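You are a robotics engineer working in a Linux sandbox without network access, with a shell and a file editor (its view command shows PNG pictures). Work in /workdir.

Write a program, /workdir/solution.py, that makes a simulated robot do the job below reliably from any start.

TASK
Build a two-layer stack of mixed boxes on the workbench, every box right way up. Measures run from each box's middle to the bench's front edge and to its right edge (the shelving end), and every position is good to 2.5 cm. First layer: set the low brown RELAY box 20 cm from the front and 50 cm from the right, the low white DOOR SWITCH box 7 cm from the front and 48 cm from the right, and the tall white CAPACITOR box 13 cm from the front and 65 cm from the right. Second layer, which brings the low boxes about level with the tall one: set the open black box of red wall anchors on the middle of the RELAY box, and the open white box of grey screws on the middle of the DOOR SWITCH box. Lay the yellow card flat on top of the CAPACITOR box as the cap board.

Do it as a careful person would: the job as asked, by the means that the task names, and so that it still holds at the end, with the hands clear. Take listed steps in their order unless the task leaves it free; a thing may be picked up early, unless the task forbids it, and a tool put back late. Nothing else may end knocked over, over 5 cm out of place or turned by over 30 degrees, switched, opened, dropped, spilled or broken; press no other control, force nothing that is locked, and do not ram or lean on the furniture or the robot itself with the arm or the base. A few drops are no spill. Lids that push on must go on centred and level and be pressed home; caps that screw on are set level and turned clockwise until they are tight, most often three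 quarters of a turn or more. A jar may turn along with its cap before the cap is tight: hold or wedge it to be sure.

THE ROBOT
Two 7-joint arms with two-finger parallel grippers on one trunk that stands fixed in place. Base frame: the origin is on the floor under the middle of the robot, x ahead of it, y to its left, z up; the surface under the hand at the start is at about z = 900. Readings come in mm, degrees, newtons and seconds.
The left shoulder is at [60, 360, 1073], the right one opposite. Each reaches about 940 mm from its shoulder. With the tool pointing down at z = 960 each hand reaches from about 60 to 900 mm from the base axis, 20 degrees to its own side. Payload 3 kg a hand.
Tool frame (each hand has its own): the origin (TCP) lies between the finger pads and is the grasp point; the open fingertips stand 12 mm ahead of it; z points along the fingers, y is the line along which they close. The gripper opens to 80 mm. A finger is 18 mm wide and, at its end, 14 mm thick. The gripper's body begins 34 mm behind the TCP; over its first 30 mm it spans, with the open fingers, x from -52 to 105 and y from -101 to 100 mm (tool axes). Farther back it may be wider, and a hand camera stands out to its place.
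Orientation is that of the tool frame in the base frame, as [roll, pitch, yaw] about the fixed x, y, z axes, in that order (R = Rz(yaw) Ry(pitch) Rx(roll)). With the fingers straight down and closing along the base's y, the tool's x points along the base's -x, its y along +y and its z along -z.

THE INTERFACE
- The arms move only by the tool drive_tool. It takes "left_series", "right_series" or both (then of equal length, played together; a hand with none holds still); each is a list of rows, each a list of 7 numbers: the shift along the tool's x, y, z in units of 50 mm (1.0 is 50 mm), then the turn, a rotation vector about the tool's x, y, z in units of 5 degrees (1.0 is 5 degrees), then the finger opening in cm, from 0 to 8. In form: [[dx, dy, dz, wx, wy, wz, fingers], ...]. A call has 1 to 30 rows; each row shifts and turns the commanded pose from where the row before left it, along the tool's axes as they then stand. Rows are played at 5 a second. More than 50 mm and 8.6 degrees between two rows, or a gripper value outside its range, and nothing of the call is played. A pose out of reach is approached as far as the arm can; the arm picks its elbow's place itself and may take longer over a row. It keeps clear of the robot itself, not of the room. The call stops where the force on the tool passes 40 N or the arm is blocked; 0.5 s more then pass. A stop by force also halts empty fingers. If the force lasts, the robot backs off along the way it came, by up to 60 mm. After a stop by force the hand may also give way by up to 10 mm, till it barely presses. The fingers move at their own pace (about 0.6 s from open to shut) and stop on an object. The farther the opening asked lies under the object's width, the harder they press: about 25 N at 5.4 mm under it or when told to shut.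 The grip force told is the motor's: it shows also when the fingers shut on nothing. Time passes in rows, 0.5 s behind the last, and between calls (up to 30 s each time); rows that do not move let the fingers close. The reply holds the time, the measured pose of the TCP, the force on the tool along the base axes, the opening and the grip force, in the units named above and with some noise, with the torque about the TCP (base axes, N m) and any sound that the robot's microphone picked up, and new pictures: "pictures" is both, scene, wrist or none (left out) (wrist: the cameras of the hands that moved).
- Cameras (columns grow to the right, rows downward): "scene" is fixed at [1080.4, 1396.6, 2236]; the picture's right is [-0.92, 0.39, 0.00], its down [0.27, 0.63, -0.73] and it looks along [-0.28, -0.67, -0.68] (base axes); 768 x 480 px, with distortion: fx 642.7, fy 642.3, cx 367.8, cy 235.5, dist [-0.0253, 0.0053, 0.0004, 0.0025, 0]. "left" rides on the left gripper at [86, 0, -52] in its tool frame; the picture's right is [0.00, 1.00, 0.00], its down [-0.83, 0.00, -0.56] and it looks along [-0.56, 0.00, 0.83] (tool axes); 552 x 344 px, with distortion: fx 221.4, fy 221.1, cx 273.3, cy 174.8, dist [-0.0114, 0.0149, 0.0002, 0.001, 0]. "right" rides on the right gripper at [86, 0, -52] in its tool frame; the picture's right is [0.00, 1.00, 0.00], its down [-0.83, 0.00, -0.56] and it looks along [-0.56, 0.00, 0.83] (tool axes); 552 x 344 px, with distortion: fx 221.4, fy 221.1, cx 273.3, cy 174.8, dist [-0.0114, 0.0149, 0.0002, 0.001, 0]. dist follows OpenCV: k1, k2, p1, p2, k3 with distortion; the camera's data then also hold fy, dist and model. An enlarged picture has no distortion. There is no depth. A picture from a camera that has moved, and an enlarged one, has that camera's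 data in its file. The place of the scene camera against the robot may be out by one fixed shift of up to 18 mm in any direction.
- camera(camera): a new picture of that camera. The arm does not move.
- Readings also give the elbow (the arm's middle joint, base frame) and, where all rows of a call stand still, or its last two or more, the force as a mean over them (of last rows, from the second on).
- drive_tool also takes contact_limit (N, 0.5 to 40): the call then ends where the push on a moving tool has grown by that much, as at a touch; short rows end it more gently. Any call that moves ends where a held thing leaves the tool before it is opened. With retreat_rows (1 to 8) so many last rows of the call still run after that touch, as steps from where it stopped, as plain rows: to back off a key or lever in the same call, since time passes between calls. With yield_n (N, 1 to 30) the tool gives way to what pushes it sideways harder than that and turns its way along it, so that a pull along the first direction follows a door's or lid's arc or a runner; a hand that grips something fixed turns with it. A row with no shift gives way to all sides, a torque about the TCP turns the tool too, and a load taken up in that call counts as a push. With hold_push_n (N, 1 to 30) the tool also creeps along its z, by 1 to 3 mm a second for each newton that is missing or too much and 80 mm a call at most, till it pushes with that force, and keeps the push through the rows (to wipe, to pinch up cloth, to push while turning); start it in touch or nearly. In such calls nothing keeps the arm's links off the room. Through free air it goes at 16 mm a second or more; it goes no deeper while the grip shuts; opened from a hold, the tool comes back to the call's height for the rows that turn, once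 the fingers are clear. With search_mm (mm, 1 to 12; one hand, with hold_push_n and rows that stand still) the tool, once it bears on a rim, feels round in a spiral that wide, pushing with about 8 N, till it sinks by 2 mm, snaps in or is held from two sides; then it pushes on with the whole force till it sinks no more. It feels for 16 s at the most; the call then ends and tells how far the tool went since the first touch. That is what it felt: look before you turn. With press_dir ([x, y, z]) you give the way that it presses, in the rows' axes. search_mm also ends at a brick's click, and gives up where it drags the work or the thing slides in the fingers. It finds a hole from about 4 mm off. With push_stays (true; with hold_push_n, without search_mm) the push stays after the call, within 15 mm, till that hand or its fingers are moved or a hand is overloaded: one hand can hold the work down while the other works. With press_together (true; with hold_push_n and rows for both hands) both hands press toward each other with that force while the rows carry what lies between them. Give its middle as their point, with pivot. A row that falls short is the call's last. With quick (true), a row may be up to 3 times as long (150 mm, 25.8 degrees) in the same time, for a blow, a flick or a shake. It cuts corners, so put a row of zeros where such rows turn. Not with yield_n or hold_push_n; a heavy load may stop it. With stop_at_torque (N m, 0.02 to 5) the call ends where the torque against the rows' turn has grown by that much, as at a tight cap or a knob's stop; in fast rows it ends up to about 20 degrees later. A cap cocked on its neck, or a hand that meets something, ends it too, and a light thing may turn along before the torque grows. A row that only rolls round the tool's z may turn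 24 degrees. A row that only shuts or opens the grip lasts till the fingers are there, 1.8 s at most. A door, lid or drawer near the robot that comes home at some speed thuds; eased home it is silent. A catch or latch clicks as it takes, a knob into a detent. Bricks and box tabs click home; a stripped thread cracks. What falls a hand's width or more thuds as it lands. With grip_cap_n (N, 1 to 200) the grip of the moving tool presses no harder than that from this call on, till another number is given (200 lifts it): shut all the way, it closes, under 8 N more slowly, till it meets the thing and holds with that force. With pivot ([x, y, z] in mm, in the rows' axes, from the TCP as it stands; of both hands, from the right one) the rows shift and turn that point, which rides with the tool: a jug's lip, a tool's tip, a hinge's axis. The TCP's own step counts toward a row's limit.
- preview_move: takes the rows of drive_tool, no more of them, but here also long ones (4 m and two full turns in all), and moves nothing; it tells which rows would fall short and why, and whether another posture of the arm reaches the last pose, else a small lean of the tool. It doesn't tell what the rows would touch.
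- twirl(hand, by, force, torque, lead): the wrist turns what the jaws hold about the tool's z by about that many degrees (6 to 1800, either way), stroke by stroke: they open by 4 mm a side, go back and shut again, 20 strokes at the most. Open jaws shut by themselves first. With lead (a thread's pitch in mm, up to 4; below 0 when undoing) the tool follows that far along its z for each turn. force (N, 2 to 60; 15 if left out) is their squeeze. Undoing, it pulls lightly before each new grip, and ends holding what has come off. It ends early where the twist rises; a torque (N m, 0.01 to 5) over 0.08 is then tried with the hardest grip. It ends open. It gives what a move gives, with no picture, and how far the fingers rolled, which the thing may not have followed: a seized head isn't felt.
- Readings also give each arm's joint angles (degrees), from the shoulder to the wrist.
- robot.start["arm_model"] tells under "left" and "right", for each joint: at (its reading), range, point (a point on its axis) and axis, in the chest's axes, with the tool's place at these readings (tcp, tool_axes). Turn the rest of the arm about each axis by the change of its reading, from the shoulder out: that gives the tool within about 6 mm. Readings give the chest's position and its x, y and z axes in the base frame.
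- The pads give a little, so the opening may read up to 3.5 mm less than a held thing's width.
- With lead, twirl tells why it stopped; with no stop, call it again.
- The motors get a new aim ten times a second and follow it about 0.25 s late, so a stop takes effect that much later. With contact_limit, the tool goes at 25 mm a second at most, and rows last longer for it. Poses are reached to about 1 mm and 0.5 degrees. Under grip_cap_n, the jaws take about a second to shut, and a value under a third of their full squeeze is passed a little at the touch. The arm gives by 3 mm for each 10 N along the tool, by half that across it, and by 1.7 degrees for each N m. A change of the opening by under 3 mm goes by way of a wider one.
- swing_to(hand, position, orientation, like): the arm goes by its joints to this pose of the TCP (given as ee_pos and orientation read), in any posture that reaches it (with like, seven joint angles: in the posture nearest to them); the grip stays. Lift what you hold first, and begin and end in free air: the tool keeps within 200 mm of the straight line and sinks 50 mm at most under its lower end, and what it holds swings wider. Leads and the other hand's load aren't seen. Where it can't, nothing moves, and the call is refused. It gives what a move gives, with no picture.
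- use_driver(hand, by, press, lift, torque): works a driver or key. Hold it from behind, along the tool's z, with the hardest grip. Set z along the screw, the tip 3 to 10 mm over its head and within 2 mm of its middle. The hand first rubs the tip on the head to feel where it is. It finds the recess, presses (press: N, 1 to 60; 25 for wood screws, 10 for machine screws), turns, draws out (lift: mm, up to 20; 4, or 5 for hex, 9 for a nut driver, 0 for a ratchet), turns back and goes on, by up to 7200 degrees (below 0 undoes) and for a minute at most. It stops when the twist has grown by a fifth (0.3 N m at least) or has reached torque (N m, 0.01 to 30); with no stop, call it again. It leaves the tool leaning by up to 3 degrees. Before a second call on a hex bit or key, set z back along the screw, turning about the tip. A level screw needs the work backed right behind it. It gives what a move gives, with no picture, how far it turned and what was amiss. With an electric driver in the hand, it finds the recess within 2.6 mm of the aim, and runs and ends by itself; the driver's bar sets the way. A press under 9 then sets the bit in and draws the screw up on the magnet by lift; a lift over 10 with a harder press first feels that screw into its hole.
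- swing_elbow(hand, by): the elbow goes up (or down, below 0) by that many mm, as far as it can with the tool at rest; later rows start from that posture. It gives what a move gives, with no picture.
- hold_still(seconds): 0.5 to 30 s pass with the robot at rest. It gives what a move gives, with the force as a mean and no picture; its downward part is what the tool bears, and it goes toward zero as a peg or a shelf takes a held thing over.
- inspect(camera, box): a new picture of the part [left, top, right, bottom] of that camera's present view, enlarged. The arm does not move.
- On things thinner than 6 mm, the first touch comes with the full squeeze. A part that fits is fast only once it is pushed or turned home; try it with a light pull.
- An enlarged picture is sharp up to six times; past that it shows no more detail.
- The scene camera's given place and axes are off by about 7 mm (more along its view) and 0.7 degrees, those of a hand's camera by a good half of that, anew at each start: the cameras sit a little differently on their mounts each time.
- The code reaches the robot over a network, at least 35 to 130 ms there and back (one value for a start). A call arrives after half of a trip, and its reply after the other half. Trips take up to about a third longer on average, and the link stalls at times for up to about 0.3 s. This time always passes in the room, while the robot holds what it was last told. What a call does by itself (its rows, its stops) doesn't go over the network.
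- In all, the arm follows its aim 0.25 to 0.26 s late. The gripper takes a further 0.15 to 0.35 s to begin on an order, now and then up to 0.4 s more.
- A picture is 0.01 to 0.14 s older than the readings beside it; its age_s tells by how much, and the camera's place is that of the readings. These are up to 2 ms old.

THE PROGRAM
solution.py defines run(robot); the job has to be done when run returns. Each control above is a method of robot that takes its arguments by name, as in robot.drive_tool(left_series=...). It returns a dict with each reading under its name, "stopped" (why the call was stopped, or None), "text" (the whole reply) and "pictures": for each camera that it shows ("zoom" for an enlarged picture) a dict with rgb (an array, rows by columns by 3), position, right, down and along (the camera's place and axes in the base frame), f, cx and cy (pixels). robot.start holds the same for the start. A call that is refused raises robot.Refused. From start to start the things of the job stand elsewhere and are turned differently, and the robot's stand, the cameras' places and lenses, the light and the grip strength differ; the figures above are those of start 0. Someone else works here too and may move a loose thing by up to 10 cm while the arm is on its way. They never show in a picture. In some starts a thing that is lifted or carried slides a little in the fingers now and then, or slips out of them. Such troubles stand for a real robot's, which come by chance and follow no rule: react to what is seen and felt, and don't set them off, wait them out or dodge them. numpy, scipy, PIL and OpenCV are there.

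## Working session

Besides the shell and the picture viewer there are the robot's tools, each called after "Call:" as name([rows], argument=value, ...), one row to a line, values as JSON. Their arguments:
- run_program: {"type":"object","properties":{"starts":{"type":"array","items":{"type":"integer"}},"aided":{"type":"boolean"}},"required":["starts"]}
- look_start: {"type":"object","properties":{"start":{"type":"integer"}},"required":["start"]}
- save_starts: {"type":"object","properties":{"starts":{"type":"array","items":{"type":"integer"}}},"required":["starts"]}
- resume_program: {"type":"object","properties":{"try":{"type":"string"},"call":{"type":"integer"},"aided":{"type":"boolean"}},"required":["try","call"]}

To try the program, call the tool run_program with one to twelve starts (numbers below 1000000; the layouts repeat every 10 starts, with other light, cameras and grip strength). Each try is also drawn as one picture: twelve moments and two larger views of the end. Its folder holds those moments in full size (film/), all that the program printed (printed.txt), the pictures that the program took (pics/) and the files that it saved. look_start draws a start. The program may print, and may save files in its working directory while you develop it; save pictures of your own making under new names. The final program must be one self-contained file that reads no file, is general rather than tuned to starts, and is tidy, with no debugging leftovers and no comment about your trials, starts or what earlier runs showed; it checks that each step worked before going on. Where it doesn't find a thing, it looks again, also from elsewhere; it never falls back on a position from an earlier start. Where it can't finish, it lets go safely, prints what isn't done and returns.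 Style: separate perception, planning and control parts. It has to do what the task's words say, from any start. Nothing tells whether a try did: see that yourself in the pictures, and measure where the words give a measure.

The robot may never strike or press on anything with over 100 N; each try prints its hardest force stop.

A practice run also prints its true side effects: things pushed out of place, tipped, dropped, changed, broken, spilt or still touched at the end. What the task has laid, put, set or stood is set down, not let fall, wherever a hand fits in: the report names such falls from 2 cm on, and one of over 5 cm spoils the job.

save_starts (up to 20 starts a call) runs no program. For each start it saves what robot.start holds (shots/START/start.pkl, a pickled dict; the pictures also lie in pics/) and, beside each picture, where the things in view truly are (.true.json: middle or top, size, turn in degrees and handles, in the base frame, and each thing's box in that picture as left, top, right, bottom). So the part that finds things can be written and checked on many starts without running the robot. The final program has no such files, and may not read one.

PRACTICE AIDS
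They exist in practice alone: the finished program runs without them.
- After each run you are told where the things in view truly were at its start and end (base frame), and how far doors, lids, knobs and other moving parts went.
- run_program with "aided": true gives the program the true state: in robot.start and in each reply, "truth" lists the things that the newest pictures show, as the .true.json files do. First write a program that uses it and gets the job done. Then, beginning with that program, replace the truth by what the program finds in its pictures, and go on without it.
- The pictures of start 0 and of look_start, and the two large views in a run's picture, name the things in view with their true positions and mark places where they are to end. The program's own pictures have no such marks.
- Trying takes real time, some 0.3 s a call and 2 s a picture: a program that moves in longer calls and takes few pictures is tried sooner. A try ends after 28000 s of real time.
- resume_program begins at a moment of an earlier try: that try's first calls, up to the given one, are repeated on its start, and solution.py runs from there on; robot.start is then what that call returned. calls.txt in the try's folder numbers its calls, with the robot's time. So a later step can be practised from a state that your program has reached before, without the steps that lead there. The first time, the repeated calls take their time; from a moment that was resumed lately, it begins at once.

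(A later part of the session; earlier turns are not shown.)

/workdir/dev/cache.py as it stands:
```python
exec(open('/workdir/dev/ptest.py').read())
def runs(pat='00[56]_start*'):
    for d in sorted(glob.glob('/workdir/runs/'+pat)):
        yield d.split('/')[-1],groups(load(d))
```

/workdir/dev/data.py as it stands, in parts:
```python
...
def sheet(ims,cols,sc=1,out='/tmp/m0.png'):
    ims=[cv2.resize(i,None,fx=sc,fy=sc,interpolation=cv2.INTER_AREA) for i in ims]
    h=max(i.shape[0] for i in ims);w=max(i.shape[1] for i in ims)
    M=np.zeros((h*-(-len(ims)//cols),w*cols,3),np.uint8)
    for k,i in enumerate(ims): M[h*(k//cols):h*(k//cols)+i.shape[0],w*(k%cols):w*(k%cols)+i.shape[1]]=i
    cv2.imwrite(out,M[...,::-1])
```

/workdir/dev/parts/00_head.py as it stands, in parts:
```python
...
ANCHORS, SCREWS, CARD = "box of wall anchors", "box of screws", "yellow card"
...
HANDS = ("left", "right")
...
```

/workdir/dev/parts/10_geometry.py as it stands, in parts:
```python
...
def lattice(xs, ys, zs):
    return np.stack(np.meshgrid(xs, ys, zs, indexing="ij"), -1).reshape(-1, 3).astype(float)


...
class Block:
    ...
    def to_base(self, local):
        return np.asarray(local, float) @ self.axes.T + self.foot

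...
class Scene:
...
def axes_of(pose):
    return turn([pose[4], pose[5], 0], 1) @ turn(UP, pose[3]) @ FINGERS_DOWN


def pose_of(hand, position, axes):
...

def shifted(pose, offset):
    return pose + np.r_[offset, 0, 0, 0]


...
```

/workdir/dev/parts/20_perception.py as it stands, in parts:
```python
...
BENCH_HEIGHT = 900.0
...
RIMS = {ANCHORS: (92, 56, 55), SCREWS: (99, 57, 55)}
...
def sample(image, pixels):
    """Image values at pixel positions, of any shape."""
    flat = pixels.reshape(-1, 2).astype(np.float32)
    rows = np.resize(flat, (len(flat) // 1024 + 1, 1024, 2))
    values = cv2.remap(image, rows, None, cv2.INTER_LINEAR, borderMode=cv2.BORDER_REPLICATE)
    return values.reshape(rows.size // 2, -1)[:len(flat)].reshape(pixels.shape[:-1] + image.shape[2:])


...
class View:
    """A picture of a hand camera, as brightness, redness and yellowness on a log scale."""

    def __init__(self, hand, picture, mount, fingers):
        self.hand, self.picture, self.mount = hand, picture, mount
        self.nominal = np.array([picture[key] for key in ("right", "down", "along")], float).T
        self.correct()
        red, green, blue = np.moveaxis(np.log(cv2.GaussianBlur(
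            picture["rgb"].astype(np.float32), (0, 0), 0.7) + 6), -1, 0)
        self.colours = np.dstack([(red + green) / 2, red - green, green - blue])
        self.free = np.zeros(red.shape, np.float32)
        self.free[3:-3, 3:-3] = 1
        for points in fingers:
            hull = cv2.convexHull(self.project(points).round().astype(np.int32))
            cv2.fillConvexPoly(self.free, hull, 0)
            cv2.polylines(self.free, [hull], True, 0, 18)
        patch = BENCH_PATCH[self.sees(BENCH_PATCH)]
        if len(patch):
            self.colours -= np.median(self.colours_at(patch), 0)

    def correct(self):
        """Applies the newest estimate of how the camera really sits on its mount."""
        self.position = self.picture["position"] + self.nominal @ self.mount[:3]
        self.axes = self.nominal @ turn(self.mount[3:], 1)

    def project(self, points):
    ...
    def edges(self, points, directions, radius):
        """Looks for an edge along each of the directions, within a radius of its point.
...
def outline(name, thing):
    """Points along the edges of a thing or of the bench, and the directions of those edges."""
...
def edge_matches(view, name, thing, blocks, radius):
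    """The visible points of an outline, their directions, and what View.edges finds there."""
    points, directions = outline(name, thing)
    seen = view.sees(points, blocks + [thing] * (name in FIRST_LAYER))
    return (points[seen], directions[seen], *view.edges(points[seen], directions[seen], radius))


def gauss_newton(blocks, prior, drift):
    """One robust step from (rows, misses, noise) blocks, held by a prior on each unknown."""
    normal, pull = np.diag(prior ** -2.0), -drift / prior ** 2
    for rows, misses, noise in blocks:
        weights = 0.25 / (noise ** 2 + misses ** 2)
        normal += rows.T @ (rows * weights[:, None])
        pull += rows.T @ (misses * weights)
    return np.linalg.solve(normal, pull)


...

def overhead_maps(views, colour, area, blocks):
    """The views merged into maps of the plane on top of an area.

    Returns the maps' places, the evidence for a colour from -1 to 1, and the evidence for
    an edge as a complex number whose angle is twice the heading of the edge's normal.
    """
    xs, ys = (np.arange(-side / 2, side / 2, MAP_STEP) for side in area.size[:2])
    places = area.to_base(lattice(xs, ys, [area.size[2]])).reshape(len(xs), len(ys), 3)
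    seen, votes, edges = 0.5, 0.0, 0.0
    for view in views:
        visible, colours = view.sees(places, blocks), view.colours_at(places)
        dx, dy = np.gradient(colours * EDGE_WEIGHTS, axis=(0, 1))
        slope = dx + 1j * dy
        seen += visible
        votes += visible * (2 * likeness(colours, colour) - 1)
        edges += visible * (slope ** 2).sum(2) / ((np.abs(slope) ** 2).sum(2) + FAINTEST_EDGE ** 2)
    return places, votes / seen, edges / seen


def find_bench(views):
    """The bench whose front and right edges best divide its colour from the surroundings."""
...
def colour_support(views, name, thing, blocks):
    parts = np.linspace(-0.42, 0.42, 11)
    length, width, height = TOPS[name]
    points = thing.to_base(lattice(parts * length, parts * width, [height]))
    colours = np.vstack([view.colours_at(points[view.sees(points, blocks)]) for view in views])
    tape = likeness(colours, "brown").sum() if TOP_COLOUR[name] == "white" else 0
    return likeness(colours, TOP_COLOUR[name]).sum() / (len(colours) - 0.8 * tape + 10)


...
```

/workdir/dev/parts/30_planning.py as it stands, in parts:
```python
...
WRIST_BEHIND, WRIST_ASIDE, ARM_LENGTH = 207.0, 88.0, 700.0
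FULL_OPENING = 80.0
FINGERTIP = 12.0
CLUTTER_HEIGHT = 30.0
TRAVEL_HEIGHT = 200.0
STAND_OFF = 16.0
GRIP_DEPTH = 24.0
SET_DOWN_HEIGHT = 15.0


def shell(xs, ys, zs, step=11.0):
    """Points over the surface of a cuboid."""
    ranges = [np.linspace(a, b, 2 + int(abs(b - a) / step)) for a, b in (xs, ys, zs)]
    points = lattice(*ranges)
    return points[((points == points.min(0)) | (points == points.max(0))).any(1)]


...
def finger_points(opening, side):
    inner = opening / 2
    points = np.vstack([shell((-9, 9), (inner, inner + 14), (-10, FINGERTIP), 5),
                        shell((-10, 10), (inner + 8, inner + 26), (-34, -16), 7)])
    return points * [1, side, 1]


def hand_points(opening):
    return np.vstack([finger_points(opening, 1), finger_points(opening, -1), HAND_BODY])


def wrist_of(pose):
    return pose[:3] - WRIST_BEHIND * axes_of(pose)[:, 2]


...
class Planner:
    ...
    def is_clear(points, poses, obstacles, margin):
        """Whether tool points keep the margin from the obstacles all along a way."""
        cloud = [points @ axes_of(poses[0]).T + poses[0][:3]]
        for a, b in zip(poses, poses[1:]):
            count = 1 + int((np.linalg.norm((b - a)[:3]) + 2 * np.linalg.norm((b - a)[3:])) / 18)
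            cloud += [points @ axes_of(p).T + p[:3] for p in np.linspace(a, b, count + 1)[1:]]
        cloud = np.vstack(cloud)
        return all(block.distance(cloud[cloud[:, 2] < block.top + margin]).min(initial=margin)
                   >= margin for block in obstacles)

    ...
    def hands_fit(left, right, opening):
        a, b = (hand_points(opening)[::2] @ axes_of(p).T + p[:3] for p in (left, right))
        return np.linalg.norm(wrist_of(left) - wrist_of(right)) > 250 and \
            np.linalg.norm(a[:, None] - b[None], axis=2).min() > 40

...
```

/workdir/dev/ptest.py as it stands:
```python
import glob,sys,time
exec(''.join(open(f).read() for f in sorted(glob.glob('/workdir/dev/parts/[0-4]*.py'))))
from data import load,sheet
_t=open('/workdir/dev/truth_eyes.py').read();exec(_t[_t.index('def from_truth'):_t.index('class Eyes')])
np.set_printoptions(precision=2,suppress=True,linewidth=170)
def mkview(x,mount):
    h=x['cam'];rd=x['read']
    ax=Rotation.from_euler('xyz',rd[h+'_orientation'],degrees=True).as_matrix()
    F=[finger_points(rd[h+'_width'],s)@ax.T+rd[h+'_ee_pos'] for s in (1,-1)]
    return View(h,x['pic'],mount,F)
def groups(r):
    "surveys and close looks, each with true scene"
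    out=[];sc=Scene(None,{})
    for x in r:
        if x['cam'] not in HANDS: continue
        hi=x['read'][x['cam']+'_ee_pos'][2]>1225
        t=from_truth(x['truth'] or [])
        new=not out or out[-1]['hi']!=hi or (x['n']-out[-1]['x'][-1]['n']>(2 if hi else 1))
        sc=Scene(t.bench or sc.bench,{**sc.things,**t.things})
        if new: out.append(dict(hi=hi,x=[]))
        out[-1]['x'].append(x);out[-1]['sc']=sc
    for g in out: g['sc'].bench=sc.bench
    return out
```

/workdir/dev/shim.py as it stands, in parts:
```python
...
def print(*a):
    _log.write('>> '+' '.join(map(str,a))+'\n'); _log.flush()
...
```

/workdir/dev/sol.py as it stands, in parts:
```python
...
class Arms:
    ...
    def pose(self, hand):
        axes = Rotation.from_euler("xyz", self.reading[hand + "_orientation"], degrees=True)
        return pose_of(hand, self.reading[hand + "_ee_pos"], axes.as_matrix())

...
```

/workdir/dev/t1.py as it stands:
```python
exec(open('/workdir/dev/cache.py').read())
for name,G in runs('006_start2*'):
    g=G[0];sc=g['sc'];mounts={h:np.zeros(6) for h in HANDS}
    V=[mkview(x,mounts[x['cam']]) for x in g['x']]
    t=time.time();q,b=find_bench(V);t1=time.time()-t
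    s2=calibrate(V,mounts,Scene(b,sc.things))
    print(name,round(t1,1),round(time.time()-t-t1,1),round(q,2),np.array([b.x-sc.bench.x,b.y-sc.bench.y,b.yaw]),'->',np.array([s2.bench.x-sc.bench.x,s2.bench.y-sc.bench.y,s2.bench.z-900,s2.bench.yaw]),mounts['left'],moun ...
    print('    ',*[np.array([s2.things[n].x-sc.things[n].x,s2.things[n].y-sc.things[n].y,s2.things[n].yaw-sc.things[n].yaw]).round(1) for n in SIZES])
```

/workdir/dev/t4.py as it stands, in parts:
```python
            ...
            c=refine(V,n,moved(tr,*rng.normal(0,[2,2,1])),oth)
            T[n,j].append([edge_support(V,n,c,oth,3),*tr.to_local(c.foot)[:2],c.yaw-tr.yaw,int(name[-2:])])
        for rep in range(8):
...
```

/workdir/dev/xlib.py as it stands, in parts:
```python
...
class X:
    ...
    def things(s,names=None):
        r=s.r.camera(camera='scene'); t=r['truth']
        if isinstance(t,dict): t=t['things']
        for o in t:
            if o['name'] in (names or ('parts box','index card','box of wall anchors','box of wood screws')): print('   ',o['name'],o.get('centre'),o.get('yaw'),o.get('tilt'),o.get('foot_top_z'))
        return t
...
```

View /tmp/m0.png

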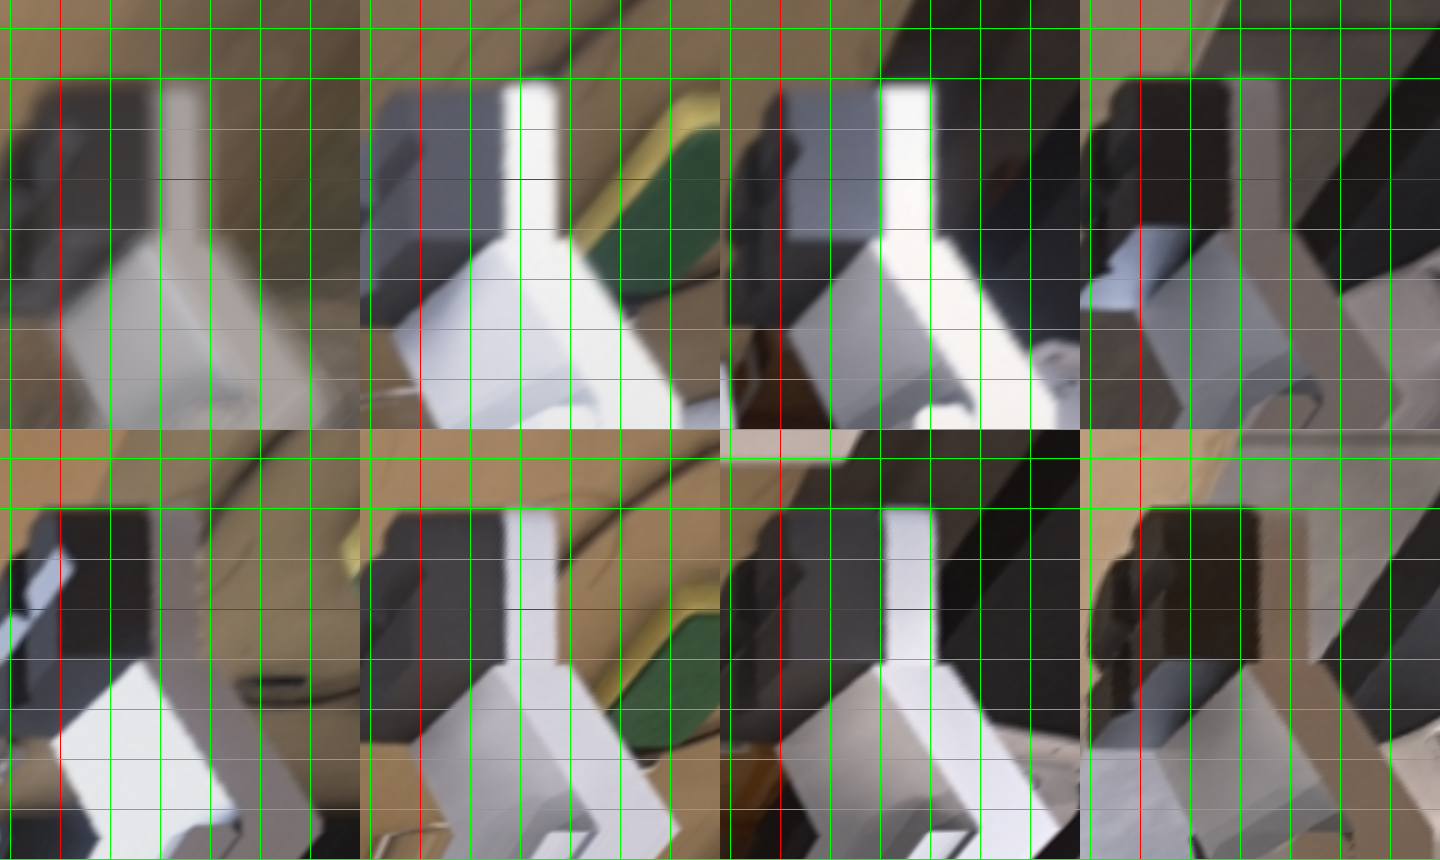

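```bash
cd /workdir/dev && python - <<'E'
p='parts/20_perception.py';s=open(p).read()
s=s.replace('''    def __init__(self, hand, picture, mount, fingers):
        self.hand, self.picture, self.mount = hand, picture, mount
''','''    def __init__(self, hand, picture, mount, tool, opening):
        self.hand, self.picture, self.mount = hand, picture, mount
        seam = lattice([8.7], [opening / 2 + 9.3], np.linspace(0, 5, 5))
        self.seams = [placed(seam * [1, side, 1], tool) for side in (1, -1)]
''')
s=s.replace('''        for points in fingers:
            hull = cv2.convexHull(self.project(points).round().astype(np.int32))''','''        for side in (1, -1):
            finger = self.project(placed(finger_points(opening, side), tool))
            hull = cv2.convexHull(finger.round().astype(np.int32))''')
a=s.index('def gauss_newton');b=s.index('def overhead_maps')
s=s[:a]+'''def gauss_newton(equations, prior, drift):
    """The step that best solves (rows, misses, weights), with each unknown held by a prior."""
    normal, pull = np.diag(prior ** -2.0), -drift / prior ** 2
    for rows, misses, weights in equations:
        normal += rows.T @ (rows * weights[:, None])
        pull += rows.T @ (misses * weights)
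    return np.linalg.solve(normal, pull)


def moved(thing, dx, dy, dyaw, dz=0.0):
    return replace(thing, x=thing.x + dx, y=thing.y + dy, z=thing.z + dz, yaw=thing.yaw + dyaw)


def mount_rows(view, points, slopes):
    twist = np.radians(np.cross(points - view.position, slopes))
    return -np.hstack([slopes @ view.nominal, twist @ view.nominal])


def edge_equations(view, name, thing, blocks, radius):
    """How the edges found bear on a thing's x, y, yaw and z and on the camera's mount."""
    points, _, misses, slopes = edge_matches(view, name, thing, blocks, radius)
    found = ~np.isnan(misses)
    points, misses, slopes = points[found], misses[found], slopes[found]
    swing = np.radians(np.cross(points - [thing.x, thing.y, 0], slopes)[:, 2:])
    rows = np.hstack([slopes[:, :2], swing, slopes[:, 2:], mount_rows(view, points, slopes)])
    noise = 0.4 + (radius / 8 + (name in RIMS)) * np.linalg.norm(slopes, axis=1)
    return rows, misses, 0.25 / (noise ** 2 + misses ** 2)


def finger_equation(view):
    """The seams behind the two finger pads lie evenly about the tool; this bears on the mount."""
    rows, misses = [], []
    for seam in view.seams:
        miss, slopes = view.edges(seam, np.gradient(seam, axis=0), 3.0)
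        rows.append(mount_rows(view, seam, slopes).mean(0))
        misses.append(np.median(miss))
    miss = np.mean(misses, keepdims=True)
    return np.mean(rows, 0, keepdims=True), np.nan_to_num(miss), 10.0 * np.isfinite(miss)


def refine(views, name, thing, blocks, radii=(14, 9, 6, 4, 3)):
    """Fits a thing's place and turn to the edges near its outline."""
    for radius in radii:
        equations = [edge_equations(view, name, thing, blocks, radius) for view in views]
        step = gauss_newton([(rows[:, :3], *rest) for rows, *rest in equations],
                            np.array([10.0, 10.0, 6.0]), np.zeros(3))
        thing = moved(thing, *step)
    return thing


def calibrate(views, mounts, scene):
    """Fits the cameras' mounts together with the bench and all that was found on it.

    The unknowns are six for each mount, the bench's height, and x, y and yaw for each item.
    """
    items = {"bench": scene.bench, **scene.things}
    prior = np.r_[[3.0] * 3, [0.3] * 3, [3.0] * 3, [0.3] * 3, 3.0, [20.0] * 3 * len(items)]
    unknowns = np.eye(len(prior))
    for radius in (12, 9, 6, 4, 3, 3, 3):
        equations = []
        for view in views:
            mount = 6 * HANDS.index(view.hand) + np.arange(6)
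            for index, name in enumerate(items):
                blocks = [block for other, block in items.items() if other not in (name, "bench")]
                rows, *rest = edge_equations(view, name, items[name], blocks, radius)
                columns = np.r_[13 + 3 * index + np.arange(3), 12, mount]
                equations.append((rows @ unknowns[columns], *rest))
            if radius == 3:
                rows, *rest = finger_equation(view)
                equations.append((rows @ unknowns[mount], *rest))
        drift = np.r_[mounts["left"], mounts["right"], items["bench"].z - BENCH_HEIGHT]
        step = gauss_newton(equations, prior, drift @ unknowns[:13])
        for hand, change in zip(HANDS, step[:12].reshape(2, 6)):
            mounts[hand] += change
        for view in views:
            view.correct()
        items = {name: moved(item, *change, step[12])
                 for (name, item), change in zip(items.items(), step[13:].reshape(-1, 3))}
    return Scene(items.pop("bench"), items)


'''+s[b:]
s=s.replace("parts * width, [height]))","parts * width, [height - 2]))")
open(p,'w').write(s)

# move the hand model to the geometry part
p='parts/30_planning.py';s=open(p).read()
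a=s.index('def shell');b=s.index('def wrist_of')
hand=s[a:b].rstrip()+'\n';s=s[:a]+s[b:]
s=s.replace("FULL_OPENING = 80.0\nFINGERTIP = 12.0\n","")
s=s.replace("[points @ axes_of(poses[0]).T + poses[0][:3]]","[placed(points, poses[0])]").replace("points @ axes_of(p).T + p[:3] for p","placed(points, p) for p").replace("hand_points(opening)[::2] @ axes_of(p).T + p[:3]","placed(hand_points(opening)[::2], p)")
open(p,'w').write(s)
p='parts/10_geometry.py';s=open(p).read()
s=s.replace('''def shifted(pose''','''def placed(points, pose):
    """Points of the tool frame in the base frame."""
    return points @ axes_of(pose).T + pose[:3]


def shifted(pose''')
s+='\n\nFULL_OPENING = 80.0\nFINGERTIP = 12.0\n\n\n'+hand
open(p,'w').write(s)
s=open('ptest.py').read()
s=s.replace("""    F=[finger_points(rd[h+'_width'],s)@ax.T+rd[h+'_ee_pos'] for s in (1,-1)]
    return View(h,x['pic'],mount,F)""","""    return View(h,x['pic'],mount,pose_of(h,rd[h+'_ee_pos'],ax),rd[h+'_width'])""")
open('ptest.py','w').write(s)
E
python t4.py '006_start2*' | tail -18; sed -i 's/^    t=time.time();q,b=/    t=time.time();q=0;b=/' t1.py; python t1.py
```

```text
('box of wall anchors', 3) 30 support min/5%/med [0.   0.   0.71] err mean [-1.58 -0.83 -0.5 ] sd [5.55 5.08 1.78] max [10.28 13.18  3.87] false 50/90/max [0.24 0.67 0.8 ]
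('box of screws', 1) 30 support min/5%/med [0.83 0.83 0.83] err mean [0.42 1.75 0.19] sd [0.99 0.51 0.18] max [2.21 2.53 0.51] false 50/90/max [0.25 0.53 0.75]
('box of screws', 2) 30 support min/5%/med [0.83 0.83 0.83] err mean [0.21 1.65 0.1 ] sd [0.97 0.47 0.17] max [1.98 2.28 0.38] false 50/90/max [0.29 0.56 0.75]
('box of screws', 3) 30 support min/5%/med [0.57 0.67 0.71] err mean [-0.48  2.02  0.59] sd [1.07 0.84 0.97] max [2.4  5.65 4.4 ] false 50/90/max [0.18 0.6  0.67]
('yellow card', 1) 36 support min/5%/med [0.86 0.86 0.88] err mean [ 0.21 -0.06  0.2 ] sd [1.48 1.36 0.28] max [3.07 3.85 0.67] false 50/90/max [0.19 0.5  0.52]
('yellow card', 2) 33 support min/5%/med [0.88 0.88 0.88] err mean [-0.1  -0.4   0.21] sd [1.39 0.71 0.28] max [2.08 1.39 0.69] false 50/90/max [0.22 0.54 0.6 ]
('yellow card', 3) 33 support min/5%/med [0.88 0.88 0.88] err mean [-0.03 -0.38  0.19] sd [1.4  0.66 0.29] max [2.23 1.19 0.72] false 50/90/max [0.22 0.55 0.63]
[[ 0.88 -1.42 -0.97  0.34 20.  ]
 [ 0.88  1.49 -0.97  0.27 21.  ]
 [ 0.88  0.37  0.37 -0.13 22.  ]
 [ 0.88 -0.87 -0.24 -0.21 23.  ]
 [ 0.88 -1.13 -0.6   0.18 24.  ]
 [ 0.88 -1.11 -1.12 -0.17 24.  ]
 [ 0.88 -2.08 -1.39  0.44 25.  ]
 [ 0.88 -1.24 -0.88  0.57 26.  ]
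 [ 0.88  1.65  0.26  0.21 27.  ]
 [ 0.88  1.7   0.89  0.68 28.  ]
 [ 0.88  1.47  0.26  0.09 29.  ]]
006_start20 1.0 0.4 0 [ 5.46 -1.   -0.04] -> [0.66 0.58 0.69 0.11] [-4.74  1.66 -0.89 -0.09  0.16 -0.04] [ 1.6  -3.14 -1.83  0.19  0.4  -0.2 ]
     [ 0.1 -0.3  0.3] [ 0.9 -0.2  0.1] [-0.2 -0.4 -0. ] [-0.3 -1.8 -0.5] [ 2.2  1.7 -0.1] [-0.  -1.4  0.4]
006_start21 0.9 0.4 0 [ 5.73  6.2  -0.03] -> [-1.57  0.27  0.18  0.01] [ 3.79 -0.53  1.66  0.04  0.01 -0.12] [-3.71 -3.89 -8.05  0.03  0.35 -0.15]
     [-1.  -0.4  0.1] [-1.4 -0.8 -0. ] [-1.6  0.   0.1] [-1.7  0.4 -0.5] [0.2 0.7 0.7] [-1.5 -0.1  0.3]
006_start22 0.9 0.4 0 [-0.66 -1.14 -0.05] -> [-1.52  1.84  1.37 -0.09] [-2.02  2.24 -7.07 -0.04  0.42  0.4 ] [-0.97 -0.84  4.54 -0.28 -0.13  0.17]
     [-0.6 -0.2  0.3] [-0.6  0.6 -0.1] [ 0.1 -0.1 -0. ] [-0.7 -1.  -1.3] [0.8 1.3 0.4] [ 0.9 -1.2 -0.2]
006_start23 1.0 0.4 0 [-4.48  1.03 -0.21] -> [-0.06  1.14  0.72  0.06] [ 0.63 -1.33  0.39 -0.02 -0.04 -0.14] [-1.    0.25  8.31  0.23 -0.34 -0.25]
     [ 0.2 -0.2  0.2] [0.4 0.3 0. ] [ 0.1 -0.2  0.1] [ 0.1 -0.5 -0.2] [1.6 1.8 0. ] [ 0.4 -1.8 -0.1]
006_start24 0.9 0.4 0 [ 2.33 -7.32 -0.06] -> [2.15 0.77 1.07 0.06] [-5.62  0.56  2.8  -0.47  0.31  0.17] [ 3.03 -0.92  3.61 -0.07  0.26 -0.23]
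     [-0.1 -1.   0. ] [-0.5 -0.2 -0.1] [ 0.3 -0.2 -0. ] [-0.2 -0.6 -0.3] [0.9 0.4 0.1] [ 0.1 -3.2  0.6]
006_start25 0.9 0.4 0 [-4.33  3.93 -0.15] -> [1.99 1.11 1.45 0.08] [-2.12  1.96 -0.07  0.02  0.14  0.03] [-0.23  1.46  3.12 -0.27 -0.37 -0.28]
     [-0.9 -0.3  0.3] [-0.5 -0.8  0.3] [-1.5 -0.8  0. ] [-2.4 -0.7 -0.8] [ 2.5  0.8 -0.2] [-2.3 -1.7  0.6]
006_start26 0.9 0.4 0 [3.29 1.98 0.29] -> [1.09 0.8  0.17 0.11] [-1.79 -2.55  2.51 -0.14  0.05  0.34] [-0.73 -2.09 -0.95  0.12 -0.07  0.05]
     [ 0.  -0.1  0.3] [0.5 0.  0. ] [-0.5 -0.7  0.1] [-0.9 -0.5 -0.9] [1.8 1.4 0.2] [-0.7 -1.5  0.5]
006_start27 1.0 0.4 0 [ 2.48 -7.46  0.06] -> [-1.31 -0.88 -0.08  0.06] [  4.13   0.1  -10.47   0.19   0.31   0.17] [ 2.59  2.53  3.27 -0.05  0.2   0.31]
     [-0.8  0.1  0.3] [-1.3 -0.6 -0.1] [-1.5  0.4 -0. ] [-1.1  0.7 -1. ] [0.4 0.7 0.6] [-1.5 -0.2 -0.1]
006_start28 1.1 0.4 0 [3.47 1.19 0.19] -> [3.76 2.29 0.98 0.15] [-0.88  3.26 -3.86  0.02 -0.04  0.31] [ 1.01  3.24  2.05 -0.18 -0.12  0.  ]
     [-0.4  0.6  0.2] [-0.2  0.2  0.2] [-1.2  0.4  0.2] [-1.2  0.9 -0.5] [1.6 2.1 0. ] [-1.2 -0.   0.6]
006_start29 0.9 0.4 0 [ 9.47 -4.68  0.44] -> [ 3.25 -0.04  1.63  0.08] [-0.58  0.69  7.19 -0.07  0.23  0.03] [-0.5  -2.09 -4.46 -0.05  0.47  0.04]
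     [ 0.3 -0.4  0.2] [ 0.4 -0.8  0.2] [-0.4 -0.5  0. ] [-1.  -0.9 -1.8] [2.1 0.7 0.4] [-0.2 -1.6  0.2]
```

```bash
cd /workdir/dev && python - <<'E'
p='parts/20_perception.py';s=open(p).read()
a=s.index('def refine');b=s.index('def calibrate')
s=s[:a]+'''def refine(views, name, thing, blocks, radii=(14, 9, 6, 4, 3, 3)):
    """Fits a thing's place and turn to the edges near its outline; its height may give a little."""
    fitted = thing
    for radius in radii:
        equations = [edge_equations(view, name, fitted, blocks, radius) for view in views]
        step = gauss_newton([(rows[:, :4], *rest) for rows, *rest in equations],
                            np.array([10.0, 10.0, 6.0, 0.7]), np.array([0, 0, 0, fitted.z - thing.z]))
        fitted = moved(fitted, *step)
    return fitted


'''+s[b:]
open(p,'w').write(s)
s=open('t4.py').read()
s=s.replace("c.yaw-tr.yaw,int(name[-2:])]","c.yaw-tr.yaw,c.z-sc.things[n].z,int(name[-2:])]").replace("1:4","1:5")
open('t4.py','w').write(s)
E
python t4.py '006_start2*'
```

```text
('RELAY box', 1) 51 support min/5%/med [0.94 0.94 0.97] err mean [-0.03 -0.34  0.08  0.17] sd [0.52 0.45 0.23 0.35] max [1.02 1.02 0.43 0.68] false 50/90/max [0.15 0.33 0.43]
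('RELAY box', 2) 51 support min/5%/med [0.86 0.87 0.91] err mean [-0.25 -0.29  0.25  0.47] sd [0.56 0.51 0.39 0.38] max [0.98 0.94 0.95 1.14] false 50/90/max [0.18 0.39 0.67]
('DOOR SWITCH box', 1) 30 support min/5%/med [0.92 0.92 0.96] err mean [-0.04 -0.27  0.04  0.46] sd [0.49 0.45 0.16 0.34] max [0.72 0.86 0.35 1.03] false 50/90/max [0.17 0.48 0.54]
('DOOR SWITCH box', 2) 30 support min/5%/med [0.83 0.83 0.91] err mean [-0.43 -0.14  0.02  0.53] sd [0.63 0.36 0.16 0.33] max [1.27 0.59 0.39 1.33] false 50/90/max [0.39 0.48 0.62]
('CAPACITOR box', 1) 30 support min/5%/med [0.89 0.89 0.93] err mean [-0.29  0.22  0.04  0.13] sd [0.41 0.37 0.27 0.37] max [0.89 0.76 0.78 0.73] false 50/90/max [0.16 0.28 0.51]
('CAPACITOR box', 2) 30 support min/5%/med [0.88 0.89 0.94] err mean [-0.26  0.37  0.04  0.52] sd [0.47 0.36 0.43 0.36] max [0.9  0.85 0.92 1.  ] false 50/90/max [0.43 0.54 0.63]
('box of wall anchors', 1) 30 support min/5%/med [0.83 0.83 0.83] err mean [-2.06 -0.12 -0.52  0.87] sd [1.57 0.68 0.52 0.49] max [4.51 1.28 1.87 2.03] false 50/90/max [0.3  0.6  0.75]
('box of wall anchors', 2) 30 support min/5%/med [0.75 0.75 0.83] err mean [-2.87 -0.17 -0.32  0.85] sd [2.41 0.85 0.35 0.46] max [6.93 1.37 1.03 1.83] false 50/90/max [0.36 0.65 0.71]
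('box of wall anchors', 3) 30 support min/5%/med [0.   0.   0.71] err mean [-1.36 -0.52 -0.35  0.75] sd [5.98 5.45 2.03 0.39] max [12.29 13.85  4.11  1.64] false 50/90/max [0.31 0.68 0.83]
('box of screws', 1) 30 support min/5%/med [0.83 0.83 0.83] err mean [0.36 1.75 0.14 0.9 ] sd [0.95 0.5  0.18 0.47] max [2.05 2.54 0.49 1.92] false 50/90/max [0.25 0.51 0.75]
('box of screws', 2) 30 support min/5%/med [0.83 0.83 0.83] err mean [0.08 1.61 0.13 0.95] sd [0.9  0.48 0.17 0.48] max [1.72 2.26 0.37 2.03] false 50/90/max [0.27 0.55 0.75]
('box of screws', 3) 30 support min/5%/med [0.67 0.67 0.71] err mean [-0.57  1.88  0.81  0.86] sd [0.94 0.51 0.36 0.46] max [2.3  2.55 1.39 1.94] false 50/90/max [0.14 0.6  0.67]
('yellow card', 1) 36 support min/5%/med [0.86 0.86 0.88] err mean [ 0.24 -0.06  0.2   0.9 ] sd [1.58 1.38 0.28 0.4 ] max [3.33 3.93 0.65 1.66] false 50/90/max [0.18 0.5  0.52]
('yellow card', 2) 33 support min/5%/med [0.88 0.88 0.88] err mean [-0.08 -0.4   0.21  0.95] sd [1.47 0.71 0.28 0.35] max [2.07 1.38 0.69 1.6 ] false 50/90/max [0.22 0.53 0.6 ]
('yellow card', 3) 33 support min/5%/med [0.88 0.88 0.88] err mean [-0.   -0.39  0.19  0.94] sd [1.45 0.67 0.29 0.37] max [2.17 1.2  0.71 1.47] false 50/90/max [0.22 0.53 0.63]
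[[ 0.88 -1.48 -0.98  0.34  0.76 20.  ]
 [ 0.88  1.82 -0.96  0.29  0.88 21.  ]
 [ 0.88  0.49  0.38 -0.15  1.23 22.  ]
 [ 0.88 -0.57 -0.25 -0.22  1.12 23.  ]
 [ 0.88 -1.26 -0.62  0.2   0.85 24.  ]
 [ 0.88 -1.26 -1.13 -0.16  0.8  24.  ]
 [ 0.88 -2.06 -1.38  0.43  1.45 25.  ]
 [ 0.88 -1.5  -0.89  0.55  0.5  26.  ]
 [ 0.88  1.91  0.23  0.22  0.41 27.  ]
 [ 0.88  1.5   0.9   0.62  0.84 28.  ]
 [ 0.88  1.49  0.27  0.1   1.59 29.  ]]
```

```bash
cd /workdir/dev && python - <<'E'
exec(open('/workdir/dev/cache.py').read())
ims=[]
for name,G in runs('006_start2[034568]'):
    g=G[0];sc=g['sc'];mounts={h:np.zeros(6) for h in HANDS}
    V=[mkview(x,mounts[x['cam']]) for x in g['x']]
    s2=calibrate(V,mounts,Scene(find_bench(V),sc.things))
    g=G[-4];x=g['x'][0];v=mkview(x,mounts[x['cam']]);t=g['sc'].things[CARD]
    print(name,[ (o['centre'],o['yaw'],o['size'],o['foot_top_z'],o['tilt']) for o in x['truth'] if o['name']=='index card'],x['read']['left_ee_pos'],x['read']['left_orientation'],x['pic'].get('age_s'))
    P=t.to_base(lattice(np.arange(-72,72,.2),np.arange(-46,46,.2),[2]))
    im=sample(x['pic']['rgb'],v.project(P)).reshape(720,460,3).copy()
    cv2.rectangle(im,(int((46-38)*5),int((72-63.5)*5)),(int((46+38)*5),int((72+63.5)*5)),(0,0,255),1);ims.append(im)
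sheet(ims,3)
E
```

```text
006_start20 [([587.0, 463.0, 901.0], 1.0, [127.0, 76.0, 2.0], [900.0, 902.0], 0)] [587.0, 463.2, 926.1] [-179.7, 0.0, -179.1] 0.041
006_start23 [([583.0, 623.0, 901.0], 115.0, [127.0, 76.0, 2.0], [900.0, 902.0], 0)] [583.0, 623.3, 925.0] [179.9, 0.1, 114.8] 0.028
006_start24 [([640.0, 615.0, 901.0], 128.0, [127.0, 76.0, 2.0], [900.0, 902.0], 0)] [640.4, 615.1, 923.3] [179.9, 0.1, 128.1] 0.039
006_start25 [([520.0, 496.0, 901.0], 8.0, [127.0, 76.0, 2.0], [900.0, 902.0], 0)] [519.6, 496.3, 922.8] [179.9, 0.0, -171.8] 0.034
006_start26 [([669.0, 539.0, 901.0], 68.0, [127.0, 76.0, 2.0], [900.0, 902.0], 0)] [669.5, 539.4, 924.0] [-180.0, 0.0, -111.8] 0.026
006_start28 [([574.0, 399.0, 901.0], 100.0, [127.0, 76.0, 2.0], [900.0, 902.0], 0)] [574.2, 399.0, 924.7] [-179.7, 0.1, 99.8] 0.054
```

View /tmp/m0.png

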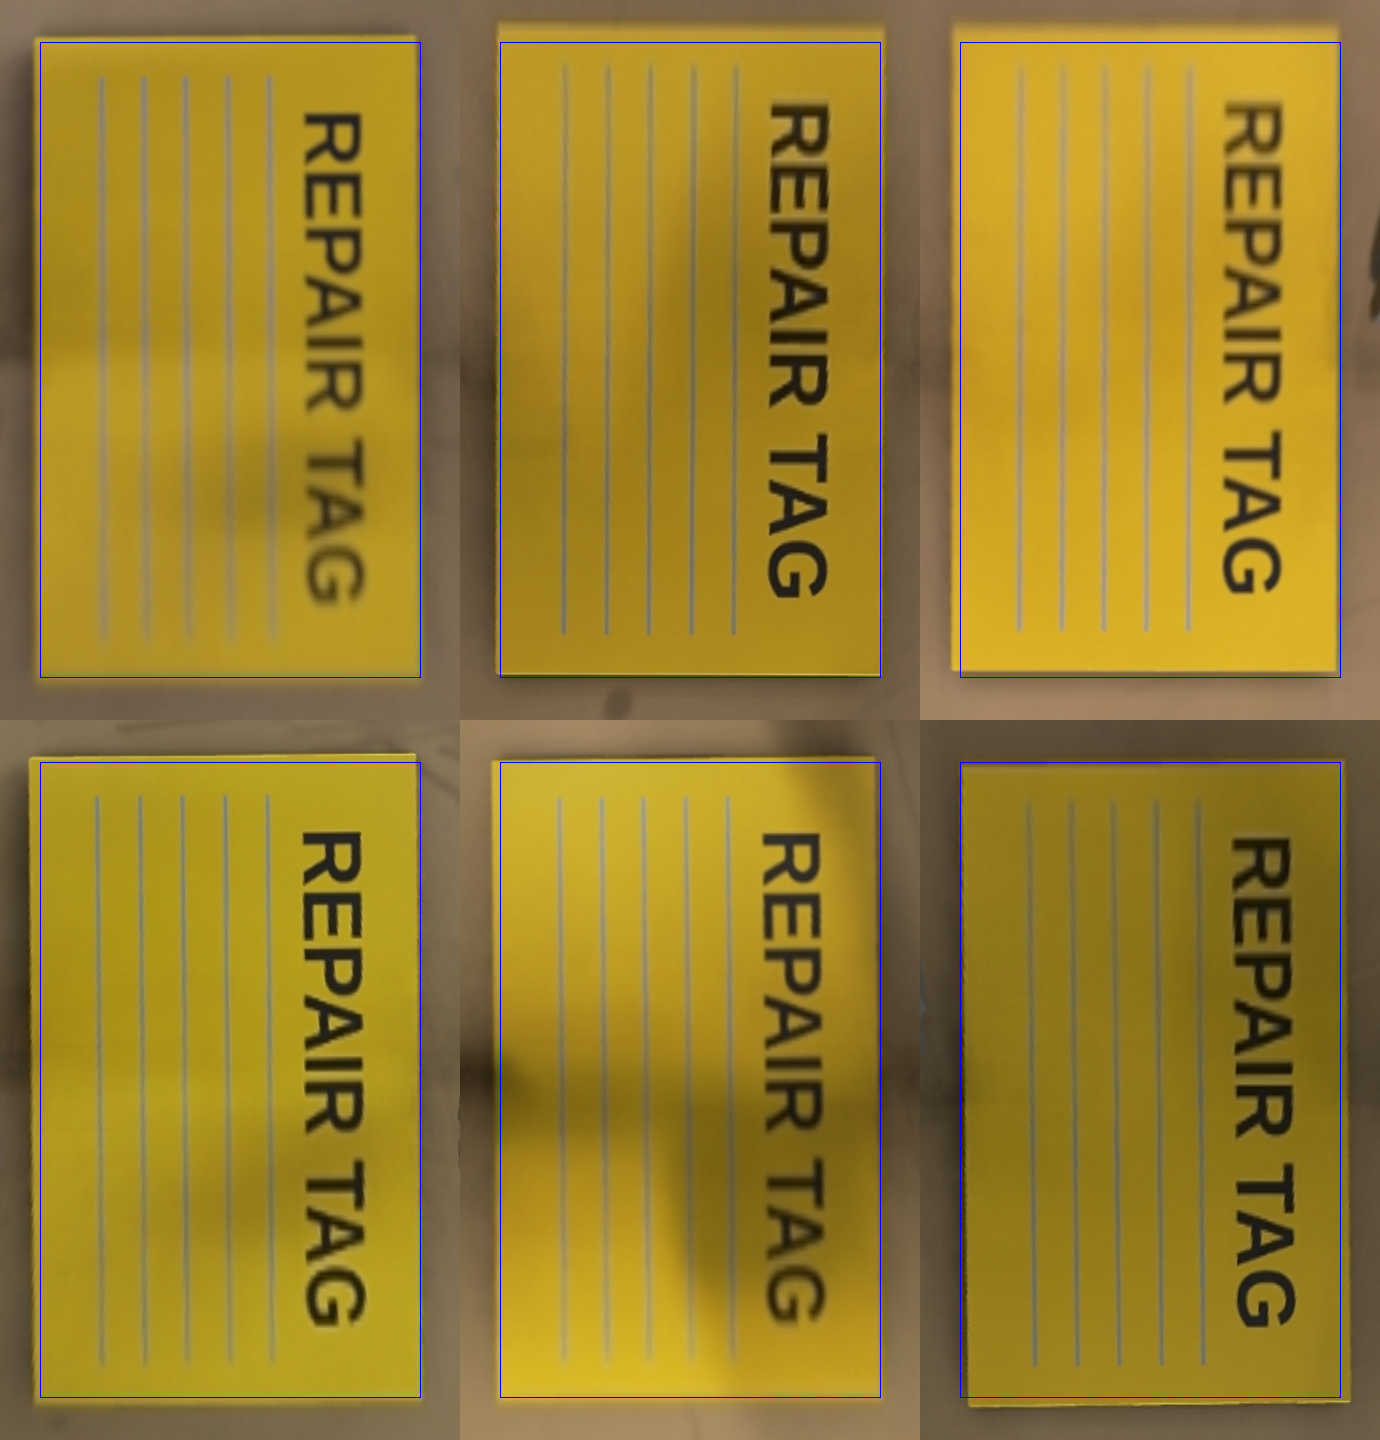

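```bash
cd /workdir/dev && python - <<'E'
exec(open('/workdir/dev/cache.py').read())
for name,G in runs('006_start2*'):
    g=G[0];sc=g['sc'];mounts={h:np.zeros(6) for h in HANDS}
    V=[mkview(x,mounts[x['cam']]) for x in g['x']]
    s2=calibrate(V,mounts,Scene(find_bench(V),sc.things))
    out=[]
    for g in G[-4:-1]:
        x=g['x'][0];v=mkview(x,mounts[x['cam']]);t=g['sc'].things[CARD];rd=x['read'];h=x['cam']
        c=refine([v],CARD,t,[]);ax=Rotation.from_euler('xyz',rd[h+'_orientation'],degrees=True).as_matrix()
        out.append((np.r_[((c.foot-rd[h+'_ee_pos'])@ax)[1],((t.foot-rd[h+'_ee_pos'])@ax)[1],finger_equation(v)[1]/3,rd[h+'_width']]))
    print(name,*out)
E
```

```text
006_start20 [-1.04 -0.06  0.31 80.1 ] [-2.02 -1.03  0.22 80.  ] [-0.68 -0.75  0.57 74.9 ]
006_start21 [ 0.73 -0.23 -0.75 80.2 ] [ 2.1   1.16 -0.83 80.2 ] [ 0.75 -0.4  -0.81 74.8 ]
006_start22 [-0.17 -0.54 -0.38 80.1 ] [-0.18 -0.55 -0.45 80.1 ] [ 0.81  0.3  -0.56 75.1 ]
006_start23 [ 0.08 -0.17 -0.02 80.5 ] [ 0.19  0.06 -0.   80.5 ] [-1.11 -0.55  0.81 74.7 ]
006_start24 [ 0.72 -0.42 -0.7  79.8 ] [ 0.32 -0.51 -0.63 79.8 ] [-0.09  0.42  0.   74.7 ]
006_start25 [-1.7  -0.39  0.65 80.  ] [-0.63  0.52  0.48 80.  ] [-1.23  0.1   0.7  75.5 ]
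006_start26 [-0.56  0.32  0.31 80.  ] [-1.9  -0.72  0.83 79.9 ] [-0.91  0.44  0.61 75.  ]
006_start27 [-0.73 -0.48  0.43 79.9 ] [ 0.6   0.69  0.25 79.9 ] [ 0.2  -0.16 -0.33 75.  ]
006_start28 [-0.98 -0.07  0.94 80.  ] [-0.11  0.6   0.63 80.  ] [-0.44 -0.05  0.27 74.9 ]
006_start29 [-1.15 -0.91 -0.01 80.  ] [-1.1  -0.73  0.13 80.  ] [-0.09  0.36  0.04 74.9 ]
```

```bash
cd /workdir/dev && python - <<'E'
exec(open('/workdir/dev/cache.py').read())
for name,G in runs('006_start2[01568]'):
    g=G[0];sc=g['sc'];mounts={h:np.zeros(6) for h in HANDS}
    V=[mkview(x,mounts[x['cam']]) for x in g['x']]
    s2=calibrate(V,mounts,Scene(find_bench(V),sc.things))
    out=[];o2=[]
    for g in G:
      for x in g['x']:
        if x['cam']=='left':
            v=mkview(x,mounts['left']);rd=x['read'];h='left';ax=Rotation.from_euler('xyz',rd[h+'_orientation'],degrees=True).as_matrix()
            out.append(finger_equation(v)[1][0]/3);o2.append(((x['pic']['position']-np.array(rd[h+'_ee_pos']))@ax)[1])
    print(name,np.array(out).round(1),'\n',np.array(o2).round(1))
E
```

```text
006_start20 [ 0.1  0.4 -0.5  0.4  0.6  0.3  0.1  0.4  0.2  0.3  0.1  0.5  0.2  0.3  0.4 -0.5  0.8  0.6  0.4  0.   0.6  0.4  0.6  0.3  0.   0.2 -0.5  0.7  0.4  0.4  0.3  0.4  0.4
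  0.6  0.4  0.3  0.3  0.   0.   0.4  0.4 -0.4  0.2  0.2  0.2  0.3  0.2  0.6  0.4  0.5] 
 [-0.4 -0.9  0.6 -0.8 -0.7 -0.6 -0.1 -0.6 -0.5 -0.6 -0.2 -0.8 -0.5 -0.6 -0.7  0.4 -1.1 -1.  -0.8 -0.3 -0.8 -0.6 -1.  -0.6 -0.4 -0.6  0.6 -0.9 -0.7 -0.7 -0.5 -0.6 -0.6
 -1.  -0.6 -0.7 -0.6 -0.5 -0.7 -0.9 -0.5  0.4 -0.6 -0.4 -0.5 -0.6 -0.4 -0.9 -0.6 -0.7]
006_start21 [-0.7  0.5  0.3  0.5  0.6  0.2 -0.6  0.6  0.3  0.7 -0.4  0.3  0.6 -0.5  0.5 -0.2 -0.  -0.1 -0.1  0.   0.7 -0.7  0.4 -0.8 -0.8 -0.8 -0.8 -0.8 -0.7  0.5 -0.2] 
 [ 0.5 -0.9 -1.  -1.  -1.  -0.8  0.5 -1.2 -0.7 -1.3  0.4 -0.7 -1.1  0.4 -1.1 -0.5 -0.5 -0.5 -0.5 -0.6 -1.3  0.8 -1.1  0.9  0.7  0.6  0.8  0.8  0.6 -1.2 -0.1]
006_start25 [ 0.6  0.2 -0.8  0.4  0.5  0.3  0.8  0.4  0.5  0.5  0.6  0.4  0.4  0.3  0.3 -0.6  0.5  0.4  0.6  0.5 -0.9 -0.9 -0.6 -0.9  0.3  0.4  0.5  0.1 -1.   0.7  0.6  0.5  0.7
  0.4  0.9] 
 [-1.  -0.3  1.  -0.6 -0.7 -0.4 -1.3 -0.7 -0.8 -0.7 -1.  -0.6 -0.6 -0.6 -0.4  0.8 -0.7 -0.5 -0.8 -0.8  1.3  1.2  0.7  1.2 -0.4 -0.7 -1.  -0.2  1.2 -1.2 -1.2 -1.  -1.1
 -0.6 -1.3]
006_start26 [ 0.6 -0.2 -0.4 -0.3 -0.2 -0.4  0.7 -0.2 -0.4 -0.1  0.8 -0.2 -0.4  0.8 -0.5 -0.4  0.8  0.6  0.   0.  -0.3  0.6 -0.2  0.9  0.8  0.3  0.8  0.6  0.6 -0.1 -0.9] 
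 [-0.7  0.7  0.9  0.7  0.6  0.9 -0.6  0.4  0.7  0.4 -0.9  0.6  0.7 -0.8  1.1  1.1 -0.9 -0.6 -0.5 -1.2  0.7 -0.7  0.7 -1.  -1.  -0.3 -0.9 -0.6 -0.6  0.5  1.5]
006_start28 [-0.1  0.5 -0.3  1.   0.8  0.7  0.2  0.9  0.5  0.3 -0.   0.5  0.6  0.3  0.5 -0.   0.1 -0.3 -0.1  0.2  0.8  0.3  1.   0.2  0.5  0.9  0.6  0.3  0.1  0.7 -0.7] 
 [ 0.1 -0.7  0.7 -1.2 -0.8 -0.9 -0.3 -1.1 -0.6 -0.5  0.  -0.5 -0.6 -0.4 -0.8  0.3  0.2  0.6  0.4  0.1 -1.1 -0.5 -1.4 -0.2 -0.7 -1.3 -0.9 -0.3 -0.4 -0.8  1.5]
```

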